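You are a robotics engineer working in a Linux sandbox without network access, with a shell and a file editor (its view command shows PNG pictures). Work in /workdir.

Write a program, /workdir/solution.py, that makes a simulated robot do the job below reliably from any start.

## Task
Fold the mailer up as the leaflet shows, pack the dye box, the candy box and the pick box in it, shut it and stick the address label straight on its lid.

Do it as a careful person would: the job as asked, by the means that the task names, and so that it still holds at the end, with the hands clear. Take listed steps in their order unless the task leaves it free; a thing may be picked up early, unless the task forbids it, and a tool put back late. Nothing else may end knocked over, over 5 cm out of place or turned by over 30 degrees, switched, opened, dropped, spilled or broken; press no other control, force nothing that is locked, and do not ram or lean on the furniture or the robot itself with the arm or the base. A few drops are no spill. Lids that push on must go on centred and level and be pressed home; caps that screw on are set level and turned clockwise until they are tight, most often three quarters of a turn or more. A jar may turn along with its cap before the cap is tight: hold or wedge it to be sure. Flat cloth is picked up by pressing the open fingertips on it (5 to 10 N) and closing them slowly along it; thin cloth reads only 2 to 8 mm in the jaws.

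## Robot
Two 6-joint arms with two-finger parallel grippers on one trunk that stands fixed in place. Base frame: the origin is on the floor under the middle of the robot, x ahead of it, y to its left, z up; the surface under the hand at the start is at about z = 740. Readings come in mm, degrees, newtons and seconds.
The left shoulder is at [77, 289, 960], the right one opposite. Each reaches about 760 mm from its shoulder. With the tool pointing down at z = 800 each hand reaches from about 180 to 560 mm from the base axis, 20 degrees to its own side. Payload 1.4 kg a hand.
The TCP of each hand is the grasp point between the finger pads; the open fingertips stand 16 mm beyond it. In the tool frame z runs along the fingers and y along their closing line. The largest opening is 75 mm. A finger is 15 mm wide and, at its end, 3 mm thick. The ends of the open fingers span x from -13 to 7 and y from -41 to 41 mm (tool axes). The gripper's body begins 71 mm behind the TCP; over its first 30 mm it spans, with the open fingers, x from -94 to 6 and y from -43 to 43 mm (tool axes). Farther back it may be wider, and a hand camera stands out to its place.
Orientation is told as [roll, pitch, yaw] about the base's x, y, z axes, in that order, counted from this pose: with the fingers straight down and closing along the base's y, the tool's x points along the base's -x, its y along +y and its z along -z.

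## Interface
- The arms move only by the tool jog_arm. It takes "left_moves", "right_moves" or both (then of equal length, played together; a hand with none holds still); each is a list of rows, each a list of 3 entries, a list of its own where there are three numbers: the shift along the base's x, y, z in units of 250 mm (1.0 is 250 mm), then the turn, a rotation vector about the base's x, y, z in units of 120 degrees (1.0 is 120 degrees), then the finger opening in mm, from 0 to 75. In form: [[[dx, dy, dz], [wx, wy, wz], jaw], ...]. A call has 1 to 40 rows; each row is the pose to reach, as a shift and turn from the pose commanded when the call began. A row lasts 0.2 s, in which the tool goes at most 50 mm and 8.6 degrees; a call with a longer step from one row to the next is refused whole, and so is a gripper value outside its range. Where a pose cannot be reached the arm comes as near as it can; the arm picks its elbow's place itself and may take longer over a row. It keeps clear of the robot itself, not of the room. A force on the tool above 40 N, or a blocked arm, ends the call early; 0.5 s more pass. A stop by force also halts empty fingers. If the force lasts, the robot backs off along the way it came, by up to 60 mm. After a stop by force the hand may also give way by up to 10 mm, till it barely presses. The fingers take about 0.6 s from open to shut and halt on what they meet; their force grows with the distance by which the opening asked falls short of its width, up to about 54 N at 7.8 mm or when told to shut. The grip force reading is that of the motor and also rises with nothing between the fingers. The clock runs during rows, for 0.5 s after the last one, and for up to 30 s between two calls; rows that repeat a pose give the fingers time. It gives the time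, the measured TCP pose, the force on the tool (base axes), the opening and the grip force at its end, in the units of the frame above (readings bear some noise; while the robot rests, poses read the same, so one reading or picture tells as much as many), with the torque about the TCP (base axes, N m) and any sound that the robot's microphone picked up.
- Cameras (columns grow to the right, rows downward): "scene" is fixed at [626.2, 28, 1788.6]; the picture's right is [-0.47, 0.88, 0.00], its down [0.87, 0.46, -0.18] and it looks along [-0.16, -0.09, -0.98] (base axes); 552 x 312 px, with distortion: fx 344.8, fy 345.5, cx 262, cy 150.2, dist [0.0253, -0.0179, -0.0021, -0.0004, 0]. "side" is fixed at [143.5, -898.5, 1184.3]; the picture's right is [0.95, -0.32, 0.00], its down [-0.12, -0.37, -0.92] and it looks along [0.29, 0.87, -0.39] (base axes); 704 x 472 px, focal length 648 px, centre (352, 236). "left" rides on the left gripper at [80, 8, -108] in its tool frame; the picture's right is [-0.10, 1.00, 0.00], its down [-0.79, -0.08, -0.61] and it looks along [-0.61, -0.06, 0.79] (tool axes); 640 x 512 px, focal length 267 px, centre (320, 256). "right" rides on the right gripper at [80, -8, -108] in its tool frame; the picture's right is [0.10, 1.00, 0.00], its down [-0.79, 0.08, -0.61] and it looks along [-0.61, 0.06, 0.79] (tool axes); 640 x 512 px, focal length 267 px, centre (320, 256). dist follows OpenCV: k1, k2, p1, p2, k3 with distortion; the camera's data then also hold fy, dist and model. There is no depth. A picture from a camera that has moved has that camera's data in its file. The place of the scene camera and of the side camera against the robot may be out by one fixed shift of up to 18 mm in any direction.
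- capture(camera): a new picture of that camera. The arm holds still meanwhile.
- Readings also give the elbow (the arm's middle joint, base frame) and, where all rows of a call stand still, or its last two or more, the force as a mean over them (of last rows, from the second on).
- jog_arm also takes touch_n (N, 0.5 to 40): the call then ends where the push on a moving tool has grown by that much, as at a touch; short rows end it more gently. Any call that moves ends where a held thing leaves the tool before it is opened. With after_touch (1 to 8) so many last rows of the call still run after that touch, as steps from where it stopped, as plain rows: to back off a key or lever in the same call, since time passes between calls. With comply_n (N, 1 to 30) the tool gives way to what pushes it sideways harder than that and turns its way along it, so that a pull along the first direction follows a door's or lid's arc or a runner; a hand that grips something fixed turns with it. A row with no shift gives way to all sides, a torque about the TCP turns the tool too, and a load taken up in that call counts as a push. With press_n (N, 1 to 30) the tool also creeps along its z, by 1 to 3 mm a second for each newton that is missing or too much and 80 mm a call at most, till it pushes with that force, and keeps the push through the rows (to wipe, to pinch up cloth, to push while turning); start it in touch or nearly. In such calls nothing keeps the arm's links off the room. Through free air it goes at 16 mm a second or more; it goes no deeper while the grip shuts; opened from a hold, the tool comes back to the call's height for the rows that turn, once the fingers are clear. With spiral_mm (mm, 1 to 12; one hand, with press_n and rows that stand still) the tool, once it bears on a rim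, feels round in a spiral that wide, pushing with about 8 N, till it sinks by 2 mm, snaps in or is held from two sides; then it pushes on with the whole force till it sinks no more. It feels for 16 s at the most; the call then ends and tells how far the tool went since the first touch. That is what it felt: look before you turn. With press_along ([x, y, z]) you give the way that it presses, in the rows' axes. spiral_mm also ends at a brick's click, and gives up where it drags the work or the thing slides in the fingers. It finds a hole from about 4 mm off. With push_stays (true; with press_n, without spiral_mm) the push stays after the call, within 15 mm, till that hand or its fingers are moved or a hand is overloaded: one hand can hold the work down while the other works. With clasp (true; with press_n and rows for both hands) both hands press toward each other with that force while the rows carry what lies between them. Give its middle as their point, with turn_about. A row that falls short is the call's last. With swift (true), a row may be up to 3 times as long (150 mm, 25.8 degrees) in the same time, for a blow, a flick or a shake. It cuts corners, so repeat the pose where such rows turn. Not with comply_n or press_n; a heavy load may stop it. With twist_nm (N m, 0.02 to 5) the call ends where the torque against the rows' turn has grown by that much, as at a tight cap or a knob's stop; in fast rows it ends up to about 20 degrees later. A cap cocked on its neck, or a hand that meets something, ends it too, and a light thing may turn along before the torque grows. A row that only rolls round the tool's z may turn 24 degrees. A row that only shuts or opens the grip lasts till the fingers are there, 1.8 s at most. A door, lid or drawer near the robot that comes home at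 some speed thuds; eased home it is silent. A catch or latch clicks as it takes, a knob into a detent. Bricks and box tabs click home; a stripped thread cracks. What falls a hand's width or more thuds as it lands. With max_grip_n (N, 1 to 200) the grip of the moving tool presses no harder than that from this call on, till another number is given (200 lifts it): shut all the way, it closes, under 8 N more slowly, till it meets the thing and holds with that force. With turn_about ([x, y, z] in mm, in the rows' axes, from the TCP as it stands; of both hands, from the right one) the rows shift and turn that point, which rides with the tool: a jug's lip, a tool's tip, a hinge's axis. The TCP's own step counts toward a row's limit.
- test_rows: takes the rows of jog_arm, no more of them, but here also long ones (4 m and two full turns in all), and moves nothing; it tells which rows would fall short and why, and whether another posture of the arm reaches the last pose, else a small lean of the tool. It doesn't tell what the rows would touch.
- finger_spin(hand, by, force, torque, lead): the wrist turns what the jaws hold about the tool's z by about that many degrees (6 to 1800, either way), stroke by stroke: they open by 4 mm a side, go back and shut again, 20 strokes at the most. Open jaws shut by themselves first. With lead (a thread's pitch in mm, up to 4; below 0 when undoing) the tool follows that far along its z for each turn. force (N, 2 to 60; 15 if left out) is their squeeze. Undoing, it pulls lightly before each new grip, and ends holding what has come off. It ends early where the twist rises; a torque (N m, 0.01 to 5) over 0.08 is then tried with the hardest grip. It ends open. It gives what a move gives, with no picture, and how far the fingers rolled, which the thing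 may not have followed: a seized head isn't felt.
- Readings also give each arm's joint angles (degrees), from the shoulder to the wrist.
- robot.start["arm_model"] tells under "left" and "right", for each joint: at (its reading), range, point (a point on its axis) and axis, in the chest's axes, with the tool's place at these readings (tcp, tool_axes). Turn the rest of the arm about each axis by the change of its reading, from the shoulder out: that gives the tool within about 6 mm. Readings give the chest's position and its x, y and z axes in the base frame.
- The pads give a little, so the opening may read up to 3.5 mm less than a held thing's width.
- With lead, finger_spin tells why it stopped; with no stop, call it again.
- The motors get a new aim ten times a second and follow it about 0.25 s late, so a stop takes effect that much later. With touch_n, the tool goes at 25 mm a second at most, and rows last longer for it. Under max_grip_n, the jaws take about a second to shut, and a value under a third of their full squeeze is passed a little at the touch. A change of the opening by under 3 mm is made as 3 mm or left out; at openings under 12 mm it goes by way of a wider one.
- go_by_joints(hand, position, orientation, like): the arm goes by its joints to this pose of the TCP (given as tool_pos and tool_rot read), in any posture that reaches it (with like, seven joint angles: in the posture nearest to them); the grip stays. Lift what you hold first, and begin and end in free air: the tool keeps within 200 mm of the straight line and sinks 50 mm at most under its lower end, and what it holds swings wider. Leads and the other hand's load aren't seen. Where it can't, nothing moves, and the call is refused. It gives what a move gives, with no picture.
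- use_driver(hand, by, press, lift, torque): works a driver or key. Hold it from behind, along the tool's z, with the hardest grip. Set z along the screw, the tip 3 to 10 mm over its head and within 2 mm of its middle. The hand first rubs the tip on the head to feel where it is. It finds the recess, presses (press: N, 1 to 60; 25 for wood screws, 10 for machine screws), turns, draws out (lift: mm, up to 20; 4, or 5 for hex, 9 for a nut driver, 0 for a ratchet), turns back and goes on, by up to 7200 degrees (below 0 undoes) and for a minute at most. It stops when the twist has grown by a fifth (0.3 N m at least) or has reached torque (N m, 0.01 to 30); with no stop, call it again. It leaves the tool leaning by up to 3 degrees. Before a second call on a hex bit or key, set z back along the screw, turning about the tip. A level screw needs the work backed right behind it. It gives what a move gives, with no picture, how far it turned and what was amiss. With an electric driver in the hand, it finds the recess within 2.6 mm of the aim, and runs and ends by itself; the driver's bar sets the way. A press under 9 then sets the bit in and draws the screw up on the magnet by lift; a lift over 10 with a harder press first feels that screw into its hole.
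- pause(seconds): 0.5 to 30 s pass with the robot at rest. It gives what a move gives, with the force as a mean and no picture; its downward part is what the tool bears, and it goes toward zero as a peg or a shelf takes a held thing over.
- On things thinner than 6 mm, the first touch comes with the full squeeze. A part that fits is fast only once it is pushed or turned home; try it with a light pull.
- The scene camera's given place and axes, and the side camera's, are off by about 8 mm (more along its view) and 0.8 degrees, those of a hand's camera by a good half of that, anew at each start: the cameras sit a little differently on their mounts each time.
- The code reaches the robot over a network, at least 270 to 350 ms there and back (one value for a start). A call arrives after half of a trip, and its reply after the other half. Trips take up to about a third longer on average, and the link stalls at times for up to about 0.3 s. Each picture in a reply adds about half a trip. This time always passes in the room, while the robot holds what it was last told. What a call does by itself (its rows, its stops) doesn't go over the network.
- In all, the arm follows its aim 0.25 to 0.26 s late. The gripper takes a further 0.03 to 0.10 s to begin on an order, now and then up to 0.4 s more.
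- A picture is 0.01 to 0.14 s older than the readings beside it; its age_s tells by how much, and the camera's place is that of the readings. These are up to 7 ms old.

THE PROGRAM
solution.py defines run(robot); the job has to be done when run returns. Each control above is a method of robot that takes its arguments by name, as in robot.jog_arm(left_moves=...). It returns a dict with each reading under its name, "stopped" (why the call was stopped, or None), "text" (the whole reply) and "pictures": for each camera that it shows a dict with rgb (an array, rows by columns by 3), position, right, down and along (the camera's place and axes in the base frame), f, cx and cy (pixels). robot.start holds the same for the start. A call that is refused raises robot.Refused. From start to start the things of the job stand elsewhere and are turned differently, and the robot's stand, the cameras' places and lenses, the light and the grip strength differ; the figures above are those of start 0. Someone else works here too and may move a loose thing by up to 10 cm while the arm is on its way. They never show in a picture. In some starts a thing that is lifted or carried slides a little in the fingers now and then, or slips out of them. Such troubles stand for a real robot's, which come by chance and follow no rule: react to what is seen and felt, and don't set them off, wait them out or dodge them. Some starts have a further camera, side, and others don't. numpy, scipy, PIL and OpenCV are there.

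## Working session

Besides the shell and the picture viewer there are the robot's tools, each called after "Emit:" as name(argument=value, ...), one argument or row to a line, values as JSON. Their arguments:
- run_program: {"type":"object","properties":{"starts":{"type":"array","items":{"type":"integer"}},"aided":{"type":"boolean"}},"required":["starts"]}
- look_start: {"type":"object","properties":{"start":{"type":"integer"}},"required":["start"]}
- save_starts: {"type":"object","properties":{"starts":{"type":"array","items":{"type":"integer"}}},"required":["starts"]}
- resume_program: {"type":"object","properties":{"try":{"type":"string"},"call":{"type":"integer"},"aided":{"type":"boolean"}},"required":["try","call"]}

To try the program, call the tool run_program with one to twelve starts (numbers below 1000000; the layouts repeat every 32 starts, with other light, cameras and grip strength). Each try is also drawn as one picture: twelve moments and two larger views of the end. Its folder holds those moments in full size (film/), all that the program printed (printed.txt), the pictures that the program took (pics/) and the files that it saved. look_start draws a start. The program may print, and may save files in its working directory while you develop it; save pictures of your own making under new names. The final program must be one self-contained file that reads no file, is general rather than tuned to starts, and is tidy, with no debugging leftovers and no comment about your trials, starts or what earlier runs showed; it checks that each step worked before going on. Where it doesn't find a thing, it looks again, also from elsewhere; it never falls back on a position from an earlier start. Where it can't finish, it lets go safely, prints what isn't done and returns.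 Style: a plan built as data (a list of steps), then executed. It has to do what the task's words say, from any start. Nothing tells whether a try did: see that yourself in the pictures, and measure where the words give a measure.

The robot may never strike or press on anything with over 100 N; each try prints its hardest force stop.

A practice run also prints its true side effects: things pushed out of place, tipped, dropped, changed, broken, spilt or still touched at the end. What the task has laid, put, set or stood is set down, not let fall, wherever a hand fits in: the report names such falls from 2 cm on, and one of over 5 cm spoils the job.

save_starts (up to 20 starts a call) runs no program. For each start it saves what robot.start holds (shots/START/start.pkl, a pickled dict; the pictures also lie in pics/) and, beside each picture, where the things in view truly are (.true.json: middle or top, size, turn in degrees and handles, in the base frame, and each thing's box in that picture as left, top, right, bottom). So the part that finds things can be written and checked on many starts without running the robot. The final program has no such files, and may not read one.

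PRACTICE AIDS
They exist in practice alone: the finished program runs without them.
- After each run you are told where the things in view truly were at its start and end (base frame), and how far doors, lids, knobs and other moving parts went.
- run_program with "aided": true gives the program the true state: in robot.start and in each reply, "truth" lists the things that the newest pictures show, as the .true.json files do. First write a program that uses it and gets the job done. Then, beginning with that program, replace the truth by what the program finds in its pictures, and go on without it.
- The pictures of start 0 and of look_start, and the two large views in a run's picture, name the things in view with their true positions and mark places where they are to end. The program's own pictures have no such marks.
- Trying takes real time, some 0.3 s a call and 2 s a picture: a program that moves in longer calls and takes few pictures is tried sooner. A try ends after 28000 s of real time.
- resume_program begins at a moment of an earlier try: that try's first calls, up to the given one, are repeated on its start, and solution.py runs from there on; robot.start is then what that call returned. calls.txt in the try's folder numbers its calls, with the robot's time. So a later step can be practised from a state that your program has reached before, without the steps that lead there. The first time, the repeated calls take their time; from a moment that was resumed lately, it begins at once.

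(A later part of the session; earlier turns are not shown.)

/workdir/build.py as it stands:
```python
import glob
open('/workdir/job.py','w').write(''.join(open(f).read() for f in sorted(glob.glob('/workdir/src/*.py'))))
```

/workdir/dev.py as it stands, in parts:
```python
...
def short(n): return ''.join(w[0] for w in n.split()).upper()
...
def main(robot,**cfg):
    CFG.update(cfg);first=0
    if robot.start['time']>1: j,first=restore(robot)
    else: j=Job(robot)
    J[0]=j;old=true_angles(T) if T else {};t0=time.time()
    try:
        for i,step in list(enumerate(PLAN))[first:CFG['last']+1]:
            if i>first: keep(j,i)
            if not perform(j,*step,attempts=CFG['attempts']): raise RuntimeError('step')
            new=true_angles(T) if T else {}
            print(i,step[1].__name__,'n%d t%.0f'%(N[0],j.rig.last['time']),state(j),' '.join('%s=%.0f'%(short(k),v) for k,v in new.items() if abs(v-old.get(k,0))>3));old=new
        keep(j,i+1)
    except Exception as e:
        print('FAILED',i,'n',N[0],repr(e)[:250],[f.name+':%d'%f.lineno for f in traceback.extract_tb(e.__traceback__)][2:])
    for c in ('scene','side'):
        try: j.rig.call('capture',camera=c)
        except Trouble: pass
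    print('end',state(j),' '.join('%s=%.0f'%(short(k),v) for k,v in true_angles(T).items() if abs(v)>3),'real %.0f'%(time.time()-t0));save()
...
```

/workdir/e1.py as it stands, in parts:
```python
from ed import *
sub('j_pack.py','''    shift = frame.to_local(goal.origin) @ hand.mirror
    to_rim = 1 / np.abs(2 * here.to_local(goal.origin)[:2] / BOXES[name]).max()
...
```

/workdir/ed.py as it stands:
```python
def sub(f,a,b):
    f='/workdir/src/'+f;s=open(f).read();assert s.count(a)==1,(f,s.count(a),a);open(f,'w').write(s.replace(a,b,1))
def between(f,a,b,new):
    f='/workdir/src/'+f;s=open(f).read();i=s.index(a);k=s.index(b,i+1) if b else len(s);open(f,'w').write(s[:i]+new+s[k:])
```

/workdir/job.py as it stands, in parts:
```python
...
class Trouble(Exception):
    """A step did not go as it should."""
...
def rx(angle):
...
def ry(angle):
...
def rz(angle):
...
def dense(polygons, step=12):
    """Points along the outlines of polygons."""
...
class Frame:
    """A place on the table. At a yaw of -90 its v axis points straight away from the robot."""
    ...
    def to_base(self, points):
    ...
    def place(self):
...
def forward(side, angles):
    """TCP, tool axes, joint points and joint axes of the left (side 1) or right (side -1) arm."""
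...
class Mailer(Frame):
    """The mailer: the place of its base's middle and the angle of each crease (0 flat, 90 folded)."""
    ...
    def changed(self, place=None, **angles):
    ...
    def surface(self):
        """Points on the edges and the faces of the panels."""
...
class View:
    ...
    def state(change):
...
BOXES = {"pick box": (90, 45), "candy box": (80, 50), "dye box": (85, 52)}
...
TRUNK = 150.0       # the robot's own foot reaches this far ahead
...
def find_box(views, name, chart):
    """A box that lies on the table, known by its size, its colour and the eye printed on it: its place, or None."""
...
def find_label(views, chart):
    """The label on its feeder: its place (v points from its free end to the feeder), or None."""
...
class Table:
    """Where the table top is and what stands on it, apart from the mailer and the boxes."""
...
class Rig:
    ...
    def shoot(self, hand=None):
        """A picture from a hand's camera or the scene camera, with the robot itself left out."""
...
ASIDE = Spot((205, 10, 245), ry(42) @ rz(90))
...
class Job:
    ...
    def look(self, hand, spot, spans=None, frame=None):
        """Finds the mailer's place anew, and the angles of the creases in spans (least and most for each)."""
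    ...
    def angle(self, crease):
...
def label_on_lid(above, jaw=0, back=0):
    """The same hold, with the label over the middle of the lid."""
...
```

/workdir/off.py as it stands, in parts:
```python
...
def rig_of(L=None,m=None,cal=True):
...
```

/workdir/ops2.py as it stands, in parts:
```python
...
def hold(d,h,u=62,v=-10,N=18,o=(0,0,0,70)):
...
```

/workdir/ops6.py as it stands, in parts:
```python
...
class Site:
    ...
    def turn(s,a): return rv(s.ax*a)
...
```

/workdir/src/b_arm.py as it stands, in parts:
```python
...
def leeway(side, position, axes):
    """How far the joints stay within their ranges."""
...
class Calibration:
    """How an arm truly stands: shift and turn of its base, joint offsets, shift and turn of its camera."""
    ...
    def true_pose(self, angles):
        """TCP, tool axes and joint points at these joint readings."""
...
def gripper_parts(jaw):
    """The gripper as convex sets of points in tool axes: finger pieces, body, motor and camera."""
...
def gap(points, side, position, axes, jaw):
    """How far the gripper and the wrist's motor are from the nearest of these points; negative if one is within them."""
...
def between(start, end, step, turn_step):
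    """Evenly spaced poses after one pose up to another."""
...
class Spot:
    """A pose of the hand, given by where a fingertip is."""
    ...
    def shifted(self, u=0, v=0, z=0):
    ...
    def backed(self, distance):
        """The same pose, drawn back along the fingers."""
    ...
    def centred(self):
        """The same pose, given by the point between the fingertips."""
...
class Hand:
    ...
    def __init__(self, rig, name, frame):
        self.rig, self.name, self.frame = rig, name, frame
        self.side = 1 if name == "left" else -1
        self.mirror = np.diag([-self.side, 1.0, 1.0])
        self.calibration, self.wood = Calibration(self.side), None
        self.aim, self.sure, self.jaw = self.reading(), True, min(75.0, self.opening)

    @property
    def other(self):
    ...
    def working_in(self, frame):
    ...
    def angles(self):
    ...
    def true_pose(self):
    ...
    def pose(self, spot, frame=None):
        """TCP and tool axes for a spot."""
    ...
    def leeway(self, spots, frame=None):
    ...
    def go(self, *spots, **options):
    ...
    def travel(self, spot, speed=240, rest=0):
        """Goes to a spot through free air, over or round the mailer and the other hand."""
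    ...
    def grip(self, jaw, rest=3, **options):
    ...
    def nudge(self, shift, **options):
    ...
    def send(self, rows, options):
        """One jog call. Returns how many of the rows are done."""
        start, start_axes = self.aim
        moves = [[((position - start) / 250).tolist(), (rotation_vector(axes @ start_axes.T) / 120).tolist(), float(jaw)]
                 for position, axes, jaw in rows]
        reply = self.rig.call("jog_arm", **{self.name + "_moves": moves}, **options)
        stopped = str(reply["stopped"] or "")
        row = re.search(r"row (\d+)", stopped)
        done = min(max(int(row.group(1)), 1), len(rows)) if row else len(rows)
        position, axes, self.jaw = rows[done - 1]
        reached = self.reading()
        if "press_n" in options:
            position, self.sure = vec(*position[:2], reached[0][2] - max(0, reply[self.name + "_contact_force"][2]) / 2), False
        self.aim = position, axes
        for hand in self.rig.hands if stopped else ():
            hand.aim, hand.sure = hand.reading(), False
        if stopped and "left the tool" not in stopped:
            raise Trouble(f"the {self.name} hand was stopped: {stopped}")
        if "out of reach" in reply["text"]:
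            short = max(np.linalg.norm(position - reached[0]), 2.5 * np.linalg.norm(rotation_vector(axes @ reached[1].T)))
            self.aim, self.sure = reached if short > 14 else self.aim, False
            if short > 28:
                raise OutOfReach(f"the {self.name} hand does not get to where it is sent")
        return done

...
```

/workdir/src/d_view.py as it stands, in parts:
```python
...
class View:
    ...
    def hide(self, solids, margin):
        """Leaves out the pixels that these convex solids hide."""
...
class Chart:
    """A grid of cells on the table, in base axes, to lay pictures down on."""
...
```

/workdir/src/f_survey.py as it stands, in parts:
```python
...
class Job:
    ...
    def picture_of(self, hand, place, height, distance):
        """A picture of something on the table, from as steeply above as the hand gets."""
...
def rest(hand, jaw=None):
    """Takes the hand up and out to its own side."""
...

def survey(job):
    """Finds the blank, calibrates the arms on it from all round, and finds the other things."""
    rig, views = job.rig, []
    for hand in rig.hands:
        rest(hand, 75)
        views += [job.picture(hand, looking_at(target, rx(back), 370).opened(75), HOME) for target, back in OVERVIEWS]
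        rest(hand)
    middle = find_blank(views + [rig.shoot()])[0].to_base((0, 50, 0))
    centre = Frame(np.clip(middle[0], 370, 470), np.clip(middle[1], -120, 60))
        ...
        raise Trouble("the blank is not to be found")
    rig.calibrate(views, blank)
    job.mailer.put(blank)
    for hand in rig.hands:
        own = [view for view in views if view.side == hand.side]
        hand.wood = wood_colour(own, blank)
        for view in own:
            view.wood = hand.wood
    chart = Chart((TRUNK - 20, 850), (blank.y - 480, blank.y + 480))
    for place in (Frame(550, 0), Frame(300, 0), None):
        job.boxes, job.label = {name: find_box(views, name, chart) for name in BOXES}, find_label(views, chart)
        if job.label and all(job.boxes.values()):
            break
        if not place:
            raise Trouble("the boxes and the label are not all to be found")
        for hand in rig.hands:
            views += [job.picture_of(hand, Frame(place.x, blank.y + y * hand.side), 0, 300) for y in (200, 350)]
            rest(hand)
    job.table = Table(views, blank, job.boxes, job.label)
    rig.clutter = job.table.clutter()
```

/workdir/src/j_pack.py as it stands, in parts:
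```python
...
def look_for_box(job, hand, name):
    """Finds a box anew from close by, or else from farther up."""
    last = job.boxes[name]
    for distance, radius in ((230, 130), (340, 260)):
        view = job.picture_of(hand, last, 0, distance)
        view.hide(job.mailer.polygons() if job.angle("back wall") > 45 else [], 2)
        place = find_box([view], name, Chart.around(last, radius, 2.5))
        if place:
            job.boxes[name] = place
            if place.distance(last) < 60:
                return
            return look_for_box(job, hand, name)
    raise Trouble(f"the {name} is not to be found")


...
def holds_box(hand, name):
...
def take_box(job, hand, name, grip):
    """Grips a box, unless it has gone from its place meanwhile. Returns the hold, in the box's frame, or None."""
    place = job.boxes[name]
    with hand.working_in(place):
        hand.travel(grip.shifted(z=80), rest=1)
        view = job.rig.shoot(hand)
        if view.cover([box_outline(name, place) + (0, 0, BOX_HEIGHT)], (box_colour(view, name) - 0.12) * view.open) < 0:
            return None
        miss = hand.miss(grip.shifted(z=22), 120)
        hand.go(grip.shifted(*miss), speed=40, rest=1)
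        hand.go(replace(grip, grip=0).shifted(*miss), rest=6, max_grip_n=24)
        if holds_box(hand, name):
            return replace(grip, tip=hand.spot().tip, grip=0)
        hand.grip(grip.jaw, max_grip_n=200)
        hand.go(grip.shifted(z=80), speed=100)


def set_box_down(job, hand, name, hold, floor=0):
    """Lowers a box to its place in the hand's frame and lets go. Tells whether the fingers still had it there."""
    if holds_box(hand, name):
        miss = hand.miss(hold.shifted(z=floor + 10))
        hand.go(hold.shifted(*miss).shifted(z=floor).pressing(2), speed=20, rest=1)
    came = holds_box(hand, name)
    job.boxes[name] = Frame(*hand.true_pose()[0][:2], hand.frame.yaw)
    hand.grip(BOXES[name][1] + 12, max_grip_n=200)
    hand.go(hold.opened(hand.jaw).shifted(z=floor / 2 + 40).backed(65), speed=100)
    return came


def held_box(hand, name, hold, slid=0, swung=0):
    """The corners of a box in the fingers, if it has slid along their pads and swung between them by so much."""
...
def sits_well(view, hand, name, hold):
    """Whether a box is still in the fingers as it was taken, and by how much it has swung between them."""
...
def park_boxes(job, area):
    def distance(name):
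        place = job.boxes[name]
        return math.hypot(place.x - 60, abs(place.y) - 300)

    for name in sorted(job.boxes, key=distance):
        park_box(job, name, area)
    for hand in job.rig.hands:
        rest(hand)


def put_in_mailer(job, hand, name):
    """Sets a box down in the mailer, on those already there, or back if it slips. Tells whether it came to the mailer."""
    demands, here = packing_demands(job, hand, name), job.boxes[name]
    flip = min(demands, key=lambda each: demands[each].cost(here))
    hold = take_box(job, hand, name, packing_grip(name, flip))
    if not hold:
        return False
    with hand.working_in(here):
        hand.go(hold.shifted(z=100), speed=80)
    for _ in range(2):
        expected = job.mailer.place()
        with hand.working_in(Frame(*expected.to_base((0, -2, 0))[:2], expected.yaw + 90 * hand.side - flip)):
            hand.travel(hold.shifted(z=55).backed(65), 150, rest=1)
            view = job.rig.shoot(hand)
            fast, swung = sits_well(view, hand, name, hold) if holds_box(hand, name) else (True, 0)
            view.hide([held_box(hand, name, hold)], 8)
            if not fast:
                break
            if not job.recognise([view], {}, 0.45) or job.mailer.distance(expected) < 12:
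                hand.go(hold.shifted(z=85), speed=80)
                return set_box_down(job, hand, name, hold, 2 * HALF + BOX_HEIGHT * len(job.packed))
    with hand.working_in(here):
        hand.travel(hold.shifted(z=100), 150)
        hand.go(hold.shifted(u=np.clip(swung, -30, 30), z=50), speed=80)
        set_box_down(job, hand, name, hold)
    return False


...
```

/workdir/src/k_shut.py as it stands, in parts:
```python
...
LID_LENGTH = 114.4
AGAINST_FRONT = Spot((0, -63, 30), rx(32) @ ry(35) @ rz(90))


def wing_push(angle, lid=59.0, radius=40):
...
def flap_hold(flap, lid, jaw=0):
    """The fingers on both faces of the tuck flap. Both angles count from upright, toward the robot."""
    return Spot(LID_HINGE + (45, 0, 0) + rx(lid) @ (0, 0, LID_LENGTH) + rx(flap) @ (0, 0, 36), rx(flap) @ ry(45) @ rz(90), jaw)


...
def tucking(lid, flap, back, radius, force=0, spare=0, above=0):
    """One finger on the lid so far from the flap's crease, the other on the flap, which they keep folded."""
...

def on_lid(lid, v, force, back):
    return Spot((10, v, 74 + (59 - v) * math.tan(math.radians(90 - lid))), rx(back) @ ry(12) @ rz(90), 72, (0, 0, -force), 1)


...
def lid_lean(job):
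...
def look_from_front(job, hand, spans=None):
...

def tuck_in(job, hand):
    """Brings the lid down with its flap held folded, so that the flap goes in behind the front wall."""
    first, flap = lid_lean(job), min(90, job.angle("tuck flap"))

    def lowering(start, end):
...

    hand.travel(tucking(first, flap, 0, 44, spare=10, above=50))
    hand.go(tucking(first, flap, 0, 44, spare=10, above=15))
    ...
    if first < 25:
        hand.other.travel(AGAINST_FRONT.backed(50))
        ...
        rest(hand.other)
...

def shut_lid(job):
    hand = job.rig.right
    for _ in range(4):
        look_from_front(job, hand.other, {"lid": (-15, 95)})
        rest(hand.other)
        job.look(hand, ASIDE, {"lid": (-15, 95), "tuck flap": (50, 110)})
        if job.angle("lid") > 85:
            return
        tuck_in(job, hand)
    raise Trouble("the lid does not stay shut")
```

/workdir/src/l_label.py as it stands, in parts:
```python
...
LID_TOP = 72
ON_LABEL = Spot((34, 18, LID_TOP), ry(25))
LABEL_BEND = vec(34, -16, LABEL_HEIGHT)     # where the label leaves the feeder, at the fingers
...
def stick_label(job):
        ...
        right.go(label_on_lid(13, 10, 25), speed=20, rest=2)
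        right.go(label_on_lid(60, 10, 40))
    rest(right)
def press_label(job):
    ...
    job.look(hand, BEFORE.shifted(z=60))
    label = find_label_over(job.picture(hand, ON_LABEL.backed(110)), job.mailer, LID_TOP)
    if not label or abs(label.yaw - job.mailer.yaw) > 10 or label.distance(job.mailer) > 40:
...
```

```bash
cd /workdir && python3 - <<'E'
from ed import *
# lid
sub('k_shut.py','''def on_lid(lid, v, force, back):
    return Spot((10, v, 74 + (59 - v) * math.tan(math.radians(90 - lid))), rx(back) @ ry(12) @ rz(90), 72, (0, 0, -force), 1)''',
'''def on_lid(lid, v, force, back, jaw=72):
    """The far finger on the lid."""
    return Spot((10, v, 74 + (59 - v) * math.tan(math.radians(90 - lid))), rx(back) @ ry(12) @ rz(90), jaw, (0, 0, -force), 1)''')
sub('k_shut.py','''AGAINST_FRONT = Spot((0, -63, 30), rx(32) @ ry(35) @ rz(90))
''','''AGAINST_FRONT = Spot((0, -63, 30), rx(32) @ ry(35) @ rz(90))
AGAINST_BACK = Spot((25, 67, 45), rx(2) @ ry(62))
''')
between('k_shut.py','''    hand.travel(tucking(first, flap, 0, 44, spare=10, above=50))''','def shut_lid','''    if first > 25:
        hand.other.travel(AGAINST_BACK.shifted(v=12, z=80))
        hand.other.go(AGAINST_BACK.shifted(v=12), AGAINST_BACK, speed=60, rest=1)
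    hand.travel(tucking(first, flap, 0, 44, spare=10, above=50))
    hand.go(tucking(first, flap, 0, 44, spare=10, above=15))
    hand.go(tucking(first, flap + 10, 10, 44, 3, 8), tucking(first, 108, 17, 44, 5, 4), tucking(first, 113, 20, 44, 5), speed=30, rest=2)
    if first <= 25:
        hand.other.travel(AGAINST_FRONT.backed(50))
        hand.other.go(AGAINST_FRONT, speed=60, rest=1)
        hand.go(*lowering(first, 34), speed=40, rest=1)
        job.mailer.angles["lid"] = 34
        hand.other.go(*[AGAINST_FRONT.shifted(*shift) for shift in ((0, -28, -10), (90, -28, -10), (160, -20, 50))], speed=120)
        rest(hand.other)
    hand.go(*lowering(34 if first <= 25 else first, 55), speed=40, rest=1)
    hand.go(*[tucking(lid, 112, 20 + 0.35 * lid, 44 - 0.12 * lid, 5) for lid in (61, 67)], speed=30, rest=1)
    hand.go(*[on_lid(lid, -5, 6, back, jaw) for lid, back, jaw in np.linspace((68.5, 23, 48), (70, 11, 72), 8)], speed=30, rest=1)
    hand.go(on_lid(80, -10, 5, 5), on_lid(90, -12, 14, 0), speed=30, rest=3)
    hand.nudge((0, 0, 60), speed=120)
    job.mailer.angles.update({"lid": 90, "tuck flap": 90})
    if first > 25:
        hand.other.go(AGAINST_BACK.shifted(v=12), AGAINST_BACK.shifted(v=12, z=80), speed=80)


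''')
# label
sub('l_label.py','ON_LABEL = Spot((34, 18, LID_TOP), ry(25))','ON_LABEL = Spot((-25, 8, LID_TOP), ry(36) @ rz(-40))     # for the left hand, just beyond the right one\'s fingers\nOVER_LID = Spot((80, 18, 172), ry(25))')
sub('l_label.py','ON_LABEL.backed(110)','OVER_LID')
# slips
sub('b_arm.py','''        self.calibration, self.wood = Calibration(self.side), None
''','''        self.calibration, self.wood = Calibration(self.side), None
        self.slip = None    # where the fingers last lost what they held
''')
sub('b_arm.py','''        if stopped and "left the tool" not in stopped:
''','''        if "left the tool" in stopped:
            self.slip = Frame(*reached[0][:2])
        elif stopped:
''')
sub('j_pack.py','''    place = job.boxes[name]
    with hand.working_in(place):
        hand.travel(grip.shifted(z=80), rest=1)''','''    hand.slip = place = job.boxes[name]
    with hand.working_in(place):
        hand.travel(grip.shifted(z=80), rest=1)''')
sub('j_pack.py','''    job.boxes[name] = Frame(*hand.true_pose()[0][:2], hand.frame.yaw)
''','''    job.boxes[name] = Frame(*hand.true_pose()[0][:2], hand.frame.yaw) if came else hand.slip
''')
between('j_pack.py','''    for _ in range(2):
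        expected = job.mailer.place()''','''            view.hide([held_box(hand''','''    for _ in range(2):
        expected = job.mailer.place()
        with hand.working_in(Frame(*expected.to_base((0, -2, 0))[:2], expected.yaw + 90 * hand.side - flip)):
            if holds_box(hand, name):
                hand.travel(hold.shifted(z=55).backed(65), 150, rest=1)
            if not holds_box(hand, name):
                job.boxes[name] = hand.slip
                return False
            view = job.rig.shoot(hand)
            fast, swung = sits_well(view, hand, name, hold)
''')
sub('j_pack.py','''    """Finds a box anew from close by, or else from farther up."""''','''    """Finds a box anew from close by, or else from farther up, or else anywhere on the table."""''')
sub('j_pack.py','''    raise Trouble(f"the {name} is not to be found")''','''    rest(hand)
    job.boxes[name] = find_box(look_about(job, 300) + look_about(job, 550), name, table_chart(job)) or last
    raise Trouble(f"the {name} is not where it was")''')
sub('f_survey.py','''def survey(job):''','''def table_chart(job):
    return Chart((TRUNK - 20, 850), (job.mailer.y - 480, job.mailer.y + 480))


def look_about(job, x):
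    """Pictures of the table on both sides of the mailer, so far ahead of the robot."""
    views = []
    for hand in job.rig.hands:
        views += [job.picture_of(hand, Frame(x, job.mailer.y + y * hand.side), 0, 300) for y in (200, 350)]
        rest(hand)
    return views


def survey(job):''')
between('f_survey.py','''    chart = Chart((TRUNK - 20, 850), (blank.y''','''    job.table = Table(''','''    chart = table_chart(job)
    for x in (550, 300, None):
        job.boxes, job.label = {name: find_box(views, name, chart) for name in BOXES}, find_label(views, chart)
        if job.label and all(job.boxes.values()):
            break
        if not x:
            raise Trouble("the boxes and the label are not all to be found")
        views += look_about(job, x)
''')
E
python3 build.py; cat > t1.py <<'E'
from off import *
rig=rig_of();l,r=rig.hands
print(ON_LABEL.backed(110).tip,Spot((34,18,72),ry(25)).backed(110).tip)
for pl in [(433,-90,-99),(420,-94,-102),(408,-94,-104),(366,-30,-90)]:
    fr=Frame(*pl);m=Mailer(*pl).changed(**{**{c:90 for c in Mailer().angles},'lid':50,'tuck flap':68})
    s=AGAINST_BACK
    print(pl,[round(l.leeway([x],fr)) for x in (s,s.shifted(v=12),s.shifted(v=12,z=80))],gap(m.surface(),1,*l.pose(s,fr),0).round(),gap(m.surface(),1,*l.pose(s.shifted(v=12,z=80),fr),0).round(),
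      [round(gap(np.vstack([dense([p],8) for p in gripper_parts(t.jaw)])@r.pose(t,fr)[1].T+r.pose(t,fr)[0],1,*l.pose(s,fr),0)) for t in (tucking(50,68,0,44,spare=10,above=50),tucking(50,113,20,44),on_lid(90,-12,14,0))])
for t in [tucking(67,112,43.45,36,5)]+[on_lid(lid, -5, 6, back, jaw) for lid, back, jaw in np.linspace((68.5, 23, 48), (70, 11, 72), 8)]:
    c=t.centred();print(c.tip+t.turn[:,0]*t.jaw/2,c.tip-t.turn[:,0]*t.jaw/2,t.turn[:,2].round(2))
E
python3 t1.py; grep -n "def merge" -A14 src/d_view.py
```

```text
[ 39.7   8.  161. ] [ 80.5  18.  171.7]
(433, -90, -99) [18, 1, -60] -0.0 38.0 [147, 88, 56]
(420, -94, -102) [15, -60, -60] -0.0 38.0 [147, 88, 56]
(408, -94, -104) [16, -60, -60] -0.0 38.0 [147, 88, 56]
(366, -30, -90) [32, 32, 32] -0.0 38.0 [147, 88, 56]
[ 10.   -5.8 100.6] [ 10.  -48.3  80.3] [ 0.2 -0.4  0.9]
[10.  -5.  99.2] [ 10.  -49.2  80.5] [ 0.2 -0.4  0.9]
[10.  -5.  98.9] [ 10.  -52.9  80.3] [ 0.2 -0.4  0.9]
[10.  -5.  98.7] [ 10.  -56.7  80.3] [ 0.2 -0.3  0.9]
[10.  -5.  98.4] [ 10.  -60.5  80.5] [ 0.2 -0.3  0.9]
[10.  -5.  98.1] [ 10.  -64.3  81. ] [ 0.2 -0.3  0.9]
[10.  -5.  97.8] [ 10.  -68.1  81.6] [ 0.2 -0.2  0.9]
[10.  -5.  97.6] [ 10.  -71.9  82.5] [ 0.2 -0.2  0.9]
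[10.  -5.  97.3] [ 10.  -75.7  83.6] [ 0.2 -0.2  1. ]
229:    def merge(self, views, evidence, height=0):
230-        """The mean of some evidence over the pictures, with steep views counting most."""
231-        total, weights = 0, 1e-3
232-        for view in views:
233-            slant = np.hypot(self.x - view.position[0], self.y - view.position[1]) / (view.position[2] - TABLE - height)
234-            weight = self.lay(view, view.open * np.where(view.rgb[..., 0] > 250, 0.1, 1).astype(np.float32), height)
235-            weight /= (1 + slant ** 2) ** 2
236-            total, weights = total + weight * self.lay(view, evidence(view).astype(np.float32), height), weights + weight
237-        return (total / weights).astype(np.float32)
238-
239-    def match(self, layers, yaws):
240-        """The best place for a pattern, and the mean of each layer's evidence there.
241-
242-        A layer is (evidence, weight, polygons, polygons to leave out).
243-        """
```

```bash
cd /workdir && cat > t1.py <<'E'
from off import *
rig=rig_of();l,r=rig.hands
for pl in [(433,-90,-99),(420,-94,-102),(408,-94,-104),(366,-30,-90),(393,4,-90)]:
    fr=Frame(*pl);s=AGAINST_BACK
    print(pl,[round(r.leeway([x],fr)) for x in (s,s.shifted(v=12),s.shifted(v=12,z=80))],[round(l.leeway([t],fr)) for t in (tucking(50,68,0,44,spare=10,above=50),tucking(50,68,0,44,spare=10,above=15),tucking(50,113,20,44),tucking(67,112,43,36),on_lid(70,-5,6,11),on_lid(90,-12,14,0),on_lid(90,-12,14,0).shifted(z=60))],
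    [round(r.leeway([t],fr)) for t in (tucking(50,68,0,44,spare=10,above=50),tucking(50,68,0,44,spare=10,above=15),tucking(50,113,20,44))])
    for v in (Spot((25,67,45),ry(62)@rx(3)),Spot((25,68,45),rx(10)@ry(62)),Spot((35,68,40),rx(10)@ry(66))):
        m=Mailer(*pl).changed(**{**{c:90 for c in Mailer().angles},'lid':50,'tuck flap':68})
        print('    ',[round(l.leeway([x],fr)) for x in (v,v.shifted(v=10),v.shifted(v=10).backed(80))],gap(m.surface(),1,*l.pose(v,fr),0).round())
E
python3 t1.py
```

```text
(433, -90, -99) [28, 28, 28] [56, 60, 64, 62, 41, 27, 14] [54, 54, 43]
     [27, 19, 23] -3.0
     [32, 26, 28] -3.0
     [27, 27, 24] -4.0
(420, -94, -102) [29, 29, 29] [57, 61, 63, 63, 42, 28, 16] [54, 53, 42]
     [25, 15, 17] -3.0
     [31, 23, 27] -3.0
     [26, 24, 23] -4.0
(408, -94, -104) [29, 29, 29] [59, 62, 62, 65, 44, 30, 18] [54, 53, 42]
     [26, 17, 17] -3.0
     [30, 25, 27] -3.0
     [26, 25, 23] -4.0
(366, -30, -90) [28, 28, 28] [54, 60, 55, 65, 53, 45, 33] [52, 51, 41]
     [33, 33, 29] -3.0
     [35, 34, 29] -3.0
     [30, 30, 24] -4.0
(393, 4, -90) [30, 30, 30] [57, 60, 49, 61, 54, 45, 33] [57, 62, 51]
     [31, 30, 27] -3.0
     [31, 31, 27] -3.0
     [27, 27, 23] -4.0
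```

```bash
cd /workdir && python3 - <<'E'
from ed import *
sub('k_shut.py','AGAINST_BACK = Spot((25, 67, 45), rx(2) @ ry(62))','AGAINST_BACK = Spot((15, 67, 45), ry(62))')
between('k_shut.py','def tuck_in(','def shut_lid','''def lid_lowering(start, end):
    return [tucking(lid, 113, 20 + 0.35 * lid, 44 - 0.1 * lid, 5) for lid in np.linspace(start, end, 5)]


def take_lid(job, hand):
    """Sets one finger on the lid and folds the flap further with the other."""
    lid, flap = lid_lean(job), min(90, job.angle("tuck flap"))
    hand.travel(tucking(lid, flap, 0, 44, spare=10, above=50))
    hand.go(tucking(lid, flap, 0, 44, spare=10, above=15))
    hand.go(tucking(lid, flap + 10, 10, 44, 3, 8), tucking(lid, 108, 17, 44, 5, 4), tucking(lid, 113, 20, 44, 5), speed=30, rest=2)


def tuck_in(job, hand):
    """Brings the lid down with its flap held folded, and lets the flap go once it is behind the front wall."""
    hand.go(*lid_lowering(lid_lean(job), 55), speed=40, rest=1)
    hand.go(*[tucking(lid, 112, 20 + 0.35 * lid, 44 - 0.12 * lid, 5) for lid in (61, 67)], speed=30, rest=1)
    hand.go(*[on_lid(lid, -5, 6, back, jaw) for lid, back, jaw in np.linspace((68.5, 23, 48), (70, 11, 72), 8)], speed=30, rest=1)
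    hand.go(on_lid(80, -10, 5, 5), on_lid(90, -12, 14, 0), speed=30, rest=3)
    hand.nudge((0, 0, 60), speed=120)
    job.mailer.angles.update({"lid": 90, "tuck flap": 90})


def shut_from_upright(job):
    """The right hand shuts the lid. While the lid's crease resists, the left one keeps the mailer from sliding forward."""
    left, right = job.rig.hands
    take_lid(job, right)
    left.travel(AGAINST_FRONT.backed(50))
    left.go(AGAINST_FRONT, speed=60, rest=1)
    right.go(*lid_lowering(lid_lean(job), 34), speed=40, rest=1)
    job.mailer.angles["lid"] = 34
    left.go(*[AGAINST_FRONT.shifted(*shift) for shift in ((0, -28, -10), (90, -28, -10), (160, -20, 50))], speed=120)
    rest(left)
    tuck_in(job, right)


def shut_from_ajar(job):
    """The left hand shuts a lid that is already bent, while the right one keeps the mailer from sliding back."""
    left, right = job.rig.hands
    right.travel(AGAINST_BACK.shifted(v=12, z=80))
    right.go(AGAINST_BACK.shifted(v=12), AGAINST_BACK, speed=60, rest=1)
    take_lid(job, left)
    tuck_in(job, left)
    right.go(AGAINST_BACK.shifted(v=12), AGAINST_BACK.shifted(v=12, z=80), speed=80)


''')
between('k_shut.py','def shut_lid',None,'''def shut_lid(job):
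    left, right = job.rig.hands
    for _ in range(4):
        look_from_front(job, left, {"lid": (-15, 95)})
        rest(left)
        job.look(right, ASIDE, {"lid": (-15, 95), "tuck flap": (50, 110)})
        if job.angle("lid") > 85:
            return
        (shut_from_ajar if job.angle("lid") > 25 else shut_from_upright)(job)
    raise Trouble("the lid does not stay shut")
''')
E
python3 build.py; cat src/h_fold.py | head -5; grep -n "def locate" -A45 src/d_view.py
```

```text
# ---------------------------------------------------------------- folding: poses

@dataclass
172:def locate(views, mailer, spans, far=False):
173-    """Finds the mailer's place, and the creases in spans, near where they are expected.
174-
175-    Returns the mailer as seen and the share of its expected outline that the pictures show.
176-    """
177-    worths = [view.card_worth() for view in views]
178-    spread, still = (1, 1, 1, 0.15, 0.15, 0.15), [name for name in PANELS if name not in with_children(spans)]
179-
180-    def cover(model):
181-        polygons = model.polygons()
182-        return sum(view.cover(polygons, worth) for view, worth in zip(views, worths))
183-
184-    def covering(model):
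185-        return model.changed(climb(lambda place: cover(model.changed(place)), (model.x, model.y, model.yaw), (8, 8, 4))[0])
186-
187-    def fitted(model, spans):
188-        moved, model, _, _ = fit(views, model, spread, (10, 10, 4), names=still)
189-        for name, span in spans.items():
190-            model.angles[name] = scan_crease(moved, model, name, *span)
191-        _, model, _, (found, sought) = fit(views, model, spread, (5, 5, 2), tuple(spans), reaches=(4, 2.5))
192-        return model, found / max(sought, 40)
193-
194-    if far:
195-        shifts = corners(range(-120, 121, 30), range(-120, 121, 30), range(-45, 46, 15))
196-        mailer = max((mailer.changed(shift + (mailer.x, mailer.y, mailer.yaw)) for shift in shifts), key=cover)
197-    results = [fitted(covering(mailer), spans)]
198-    if results[0][1] < 0.7:
199-        results += [fitted(mailer, spans), fitted(covering(results[0][0]), spans)]
200-        for name, (low, high) in list(spans.items())[:1]:
201-            start = max((covering(mailer.changed(**{name: angle})) for angle in np.linspace(low, high, 2 + int((high - low) / 15))), key=cover)
202-            results.append(fitted(start, {**spans, name: (start.angles[name] - 10, start.angles[name] + 10)}))
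203-    return max(results, key=lambda result: result[1] + cover(result[0]) / 4000 / len(views))
204-
205-
206-class Chart:
207-    """A grid of cells on the table, in base axes, to lay pictures down on."""
208-
209-    def __init__(self, x=(60, 1000), y=(-750, 650), cell=4.0):
210-        self.corner, self.cell = vec(x[0], y[0]), cell
211-        self.x, self.y = np.meshgrid(np.arange(*x, cell), np.arange(*y, cell))
212-
213-    @classmethod
214-    def around(cls, place, radius, cell):
215-        return cls((place.x - radius, place.x + radius), (place.y - radius, place.y + radius), cell)
216-
217-    def lay(self, view, image, height=0):
```

```bash
cd /workdir && cat > exp3.py <<'E'
import dev,job
from dev import *
_tuck=job.tuck_in;FIRST=[True]
def tuck(j,hand):
    if START%4==0 and FIRST[0]:
        FIRST[0]=False;print('   (forced miss)')
        hand.go(*lid_lowering(34,52),speed=40,rest=1);hand.go(on_lid(50,-5,0,23,72),rest=3)
        hand.go(on_lid(68,-5,5,15),on_lid(80,-10,5,5),on_lid(90,-12,14,0),speed=30,rest=3);hand.nudge((0,0,60),speed=120)
        j.mailer.angles.update({"lid": 90, "tuck flap": 90})
    else: _tuck(j,hand)
job.tuck_in=tuck
def run(robot): dev.main(robot,override=False,attempts=2)
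E
cat > solution.py <<'E'
import sys; sys.path.insert(0,'/workdir')
import exp3
def run(robot): exp3.run(robot)
E
python3 - <<'E'
s=open('/workdir/dev.py').read()
s=s.replace("""            print(i,step[1].__name__,'n%d t%.0f'%(N[0],j.rig.last['time']),state(j),' '.join('%s=%.0f'%(short(k),v) for k,v in new.items() if abs(v-old.get(k,0))>3));old=new""",
"""            line='%d %s n%d t%.0f %s %s'%(i,step[1].__name__,N[0],j.rig.last['time'],state(j),' '.join('%s=%.0f'%(short(k),v) for k,v in new.items() if abs(v-old.get(k,0))>3));old=new
            open('steps.txt','a').write(line+'\\n');print('%d:n%d'%(i,N[0]),end=' ' if i<25 else '\\n')""")
open('/workdir/dev.py','w').write(s)
E
python3 -c "import exp3" && python3 -m pyflakes job.py; cat dry.py | head -50; timeout 200 python3 dry.py 28 2>&1 | tail -5; cp -r src old/src_138
```

```text
"""dry run with an ideal robot: reach, clearances, call counts (development only)"""
from off import *
import io,contextlib
class Ideal:
    class Refused(Exception): pass
    def __init__(s,read): s.start=s.r={k:v for k,v in read.items() if k not in('pictures','truth')};s.r['time']=0;s.n=0;s.job=None;s.log=[];s.width=2.2;s.quiet=False
    def put(s,h,p,R,jaw):
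        s.r=dict(s.r);s.r[h+'_tool_pos']=list(p);s.r[h+'_tool_rot']=list(Rotation.from_matrix(R@LEVEL).as_euler('xyz',degrees=True));s.r[h+'_opening']=jaw;s.r['stopped']=None;s.r['text']='';s.r['heard']='' if s.quiet else 'click, click'
    def jog_arm(s,**k):
        s.n+=1
        for hand in s.job.rig.hands:
            rows=k.get(hand.name+'_moves')
            if not rows: continue
            p0,R0=hand.aim;where=[f.name for f in __import__('traceback').extract_stack() if f.filename.endswith('job.py') and f.name not in('send','call','follow','go','perform')]
            s.quiet=False
            g,l=arm_solids(hand.other);other=np.vstack([*g,dense(g[-3:],30)]);card=s.job.mailer.surface();prev=(vec(0,0,0),UPRIGHT)
            for d,w,jaw in rows:
                d,W=vec(*d)*250,rotation(vec(*w)*120);p,R=p0+d,W@R0
                if np.linalg.norm(d-prev[0])>50.01 or np.linalg.norm(rotation_vector(W@prev[1].T))>8.6: s.log.append(('STEP',where[-2:],-99))
                prev=d,W;s.r['time']+=.2
                q=inverse(hand.side,p,R);pt,Rt,_=hand.calibration.true_pose(q)
                if leeway(hand.side,p,R)<1.01: s.log.append(('reach '+hand.name[0],where[-2:],leeway(hand.side,p,R)))
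                for tag,pts,lim in (('other',other,25),('clutter',s.job.rig.clutter,8),('card',card,10 if where[-1]=='travel' else -99),('slab',SLABP,8)):
                    x=gap(pts,hand.side,pt,Rt,jaw) if len(pts) else 99
                    if x<lim: s.log.append((tag+' '+hand.name[0],where[-2:],x))
                x=wgap(dense(s.job.mailer.polygons(),10),hand.side,pt,Rt)
                if x<15: s.log.append(('WRIST '+hand.name[0],where[-2:],x))
            if set(where)&{'move_box','put_in_mailer'}: width=s.box
            else: width=9 if 'press_home' in where else 2.2
            s.put(hand.name,p,R,max(jaw,width) if jaw==0 else jaw);s.r[hand.name+'_contact_force']=[0,0,0]
        s.r['time']+=.9;return s.r
    def go_by_joints(s,**k): s.n+=1;return s.r
    def pause(s,seconds): s.r['time']+=seconds;return s.r
def wgap(points,side,position,axes):
    wrist=position-axes@WRIST;out=np.cross(axes[:,2],(300*side-wrist[1],wrist[0]-60,0));out/=np.linalg.norm(out)
    l=(points-wrist)@out;r=np.linalg.norm(points-wrist-l[:,None]*out,axis=1)
    return clearance(np.abs(l-52)-52,r-34)
SLABP=corners((166,140,110),range(-450,451,25),(855,))
job.Rig.shoot=lambda s,h=None:(setattr(s.robot,'n',s.robot.n+1),V())[1]
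class V:
    open=1
    def hide(s,*a): pass
    def cover(s,*a): return -1 if 'take_label' in [f.name for f in __import__('traceback').extract_stack()] else 1
job.locate=lambda views,m,spans,far=False:(m.changed(),1)
_st=job.stroke
def stroke(hand,leaf,angle,top,tilt):
    _st(hand,leaf,angle,top,tilt);hand.rig.mailer.angles[leaf.crease]=18 if angle<6 else 31 if angle<22 else 60
job.stroke=stroke
_tu=job.crease_front_wall
def crease_front_wall(j):
== 28 calls 6 time 9 cpu 4
  FAILED 1 AttributeError("'V' object has no attribute 'red'") ['lay_out:1656', 'park_boxes:2131', 'park_box:2102', 'move_box:57', 'move_box:2010', 'take_box:1966', 'box_colour:939', 'tints:929']
python3.13: No module named pyflakes
```

```bash
cd /workdir && sed -i 's/^job.locate=lambda views/job.box_colour=lambda v,n:1\njob.locate=lambda views/' dry.py && sed -n 51,90p dry.py | cut -c1-220; timeout 300 python3 dry.py 28 2>&1 | tail -12 | cut -c1-200
```

```text
def crease_front_wall(j):
    j.mailer.angles['front wall']=30;_tu(j)
PLAN[6]=(PLAN[6][0],crease_front_wall,())
job.Hand.push=lambda s:vec(0,0,-20)
_ep=job.ear_push
_mb=job.move_box
def move_box(j,hand,name,*a,**k):
    j.rig.robot.box=BOXES[name][1]-1;return _mb(j,hand,name,*a,**k)
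job.move_box=move_box
_pm=job.put_in_mailer
def put_in_mailer(j,hand,name):
    j.rig.robot.box=BOXES[name][1]-1;return _pm(j,hand,name)
job.put_in_mailer=put_in_mailer
job.sits_well=lambda *a:(True,0)
job.bare=lambda v:0
job.white=lambda v,l=0:0
job.find_label_over=lambda v,m,h:Frame(m.x+(12 if h>100 else 3),m.y,m.yaw+3)
job.print=lambda *a:None
def lim(j,hand,name):
    j.picture(hand,INTO);return 1000*(j.mailer.distance(j.boxes[name])<60),0
job.look_into_mailer=lim
def dry(s,scenes=pickle.load(open('v/scenes.pkl','rb')),last=99):
    r=Ideal(pickle.load(open('/workdir/shots/28/start.pkl','rb')));j=Job(r);r.job=j
    b,j.boxes,j.label,j.table=copy.deepcopy(scenes[s]);j.mailer.put(b);j.rig.clutter=j.table.clutter()
    job.find_box=lambda v,name,c:j.boxes[name];job.find_label=lambda v,c:j.label
    look=job.look_at_leaf
    def look_at_leaf(j,hand,leaf):
        if 'ear' in leaf.crease and hand.other.spot().tip[2]<20 and getattr(j,'seen',None)==leaf.crease: j.mailer.angles[leaf.crease]=87
        j.seen=leaf.crease if hand.other.spot().tip[2]<20 else None
        return look(j,hand,leaf)
    job.look_at_leaf=look_at_leaf;out=[];t0=time.process_time()
    for h in j.rig.hands: rest(h)
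    r.log=[]
    try:
        for i,(title,action,args) in list(enumerate(PLAN))[1:last+1]:
            action(j,*[getattr(j.rig,str(a),a) for a in args]);worst={}
            for tag,where,x in r.log: k=tag+' '+'/'.join(where);worst[k]=min(worst.get(k,99),x)
            r.log=[]
            if worst: out.append('  %d M%.0f,%.0f,%.0f '%(i,j.mailer.x,j.mailer.y,j.mailer.yaw)+'; '.join('%s %.0f'%kv for kv in worst.items()))
    except Exception as e:
== 28 calls 597 time 1178 cpu 58
  15 M421,-98,-102 WRIST l fold_left_wall/grip 8; WRIST l fold_left_wall 6; card l rest/travel 7
  16 M421,-98,-102 WRIST l set_box_down/miss 10
  17 M421,-98,-102 WRIST l set_box_down/miss 10; WRIST l put_in_mailer/set_box_down 11; WRIST l set_box_down/grip 14
  19 M421,-98,-102 WRIST l held_by_front/take_wall 14; WRIST l take_wall/pinch 14
  20 M421,-98,-102 WRIST r held_by_front/take_wall 15; WRIST r take_wall/pinch 15
  21 M421,-98,-102 WRIST l held_by_front/take_wall 14; WRIST l take_wall/pinch 14; WRIST l release_wall/grip 10
  22 M421,-98,-102 other l shut_lid/shut_from_upright 20
  23 M421,-98,-102 clutter r take_label -9
  24 M421,-98,-102 other r stick_label 6
```

```bash
cd /workdir && cat > t1.py <<'E'
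from off import *
rig=rig_of();l,r=rig.hands;fr=Frame(421,-98,-102)
def g(a,b):
    pos,ax=r.pose(a,fr);pts=np.vstack([dense([p],8) for p in gripper_parts(10)])@ax.T+pos
    p2,a2=l.pose(b,fr);pts2=np.vstack([dense([p],8) for p in gripper_parts(0)])@a2.T+p2
    return round(min(gap(pts,1,p2,a2,0),gap(pts2,-1,pos,ax,10)))
for sp in (ON_LABEL,Spot((-25,8,72),rz(-20)@ry(40)@rz(-30)),Spot((-25,8,72),ry(40)@rz(-60))):
    print(round(l.leeway([sp,sp.shifted(z=90)],fr)),[(g(a,sp),g(a,sp.shifted(z=45)),g(a,sp.shifted(z=90)),round(r.leeway([a],fr))) for a in (label_on_lid(1),label_on_lid(13,10,25),label_on_lid(60,10,40),label_on_lid(40,10,45).shifted(35),label_on_lid(35,10,40).shifted(50))])
E
python3 t1.py
```

```text
19 [(24, 35, 61, 29), (46, 54, 75, 26), (9, 51, 68, 24), (29, 71, 79, 25), (32, 73, 80, 22)]
36 [(9, 17, 57, 29), (27, 35, 58, 26), (-10, 31, 49, 24), (10, 52, 59, 25), (13, 54, 60, 22)]
30 [(16, 31, 63, 29), (36, 47, 73, 26), (38, 50, 61, 24), (56, 67, 72, 25), (57, 64, 73, 22)]
```

```bash
cd /workdir && python3 - <<'E'
from ed import *
sub('l_label.py','right.go(label_on_lid(60, 10, 40))','right.go(label_on_lid(40, 10, 45).shifted(35), speed=80)')
sub('l_label.py','ry(36) @ rz(-40))','ry(38) @ rz(-45))')
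E
python3 build.py; cp src/* old/src_138/
```

```text
(no output)
```

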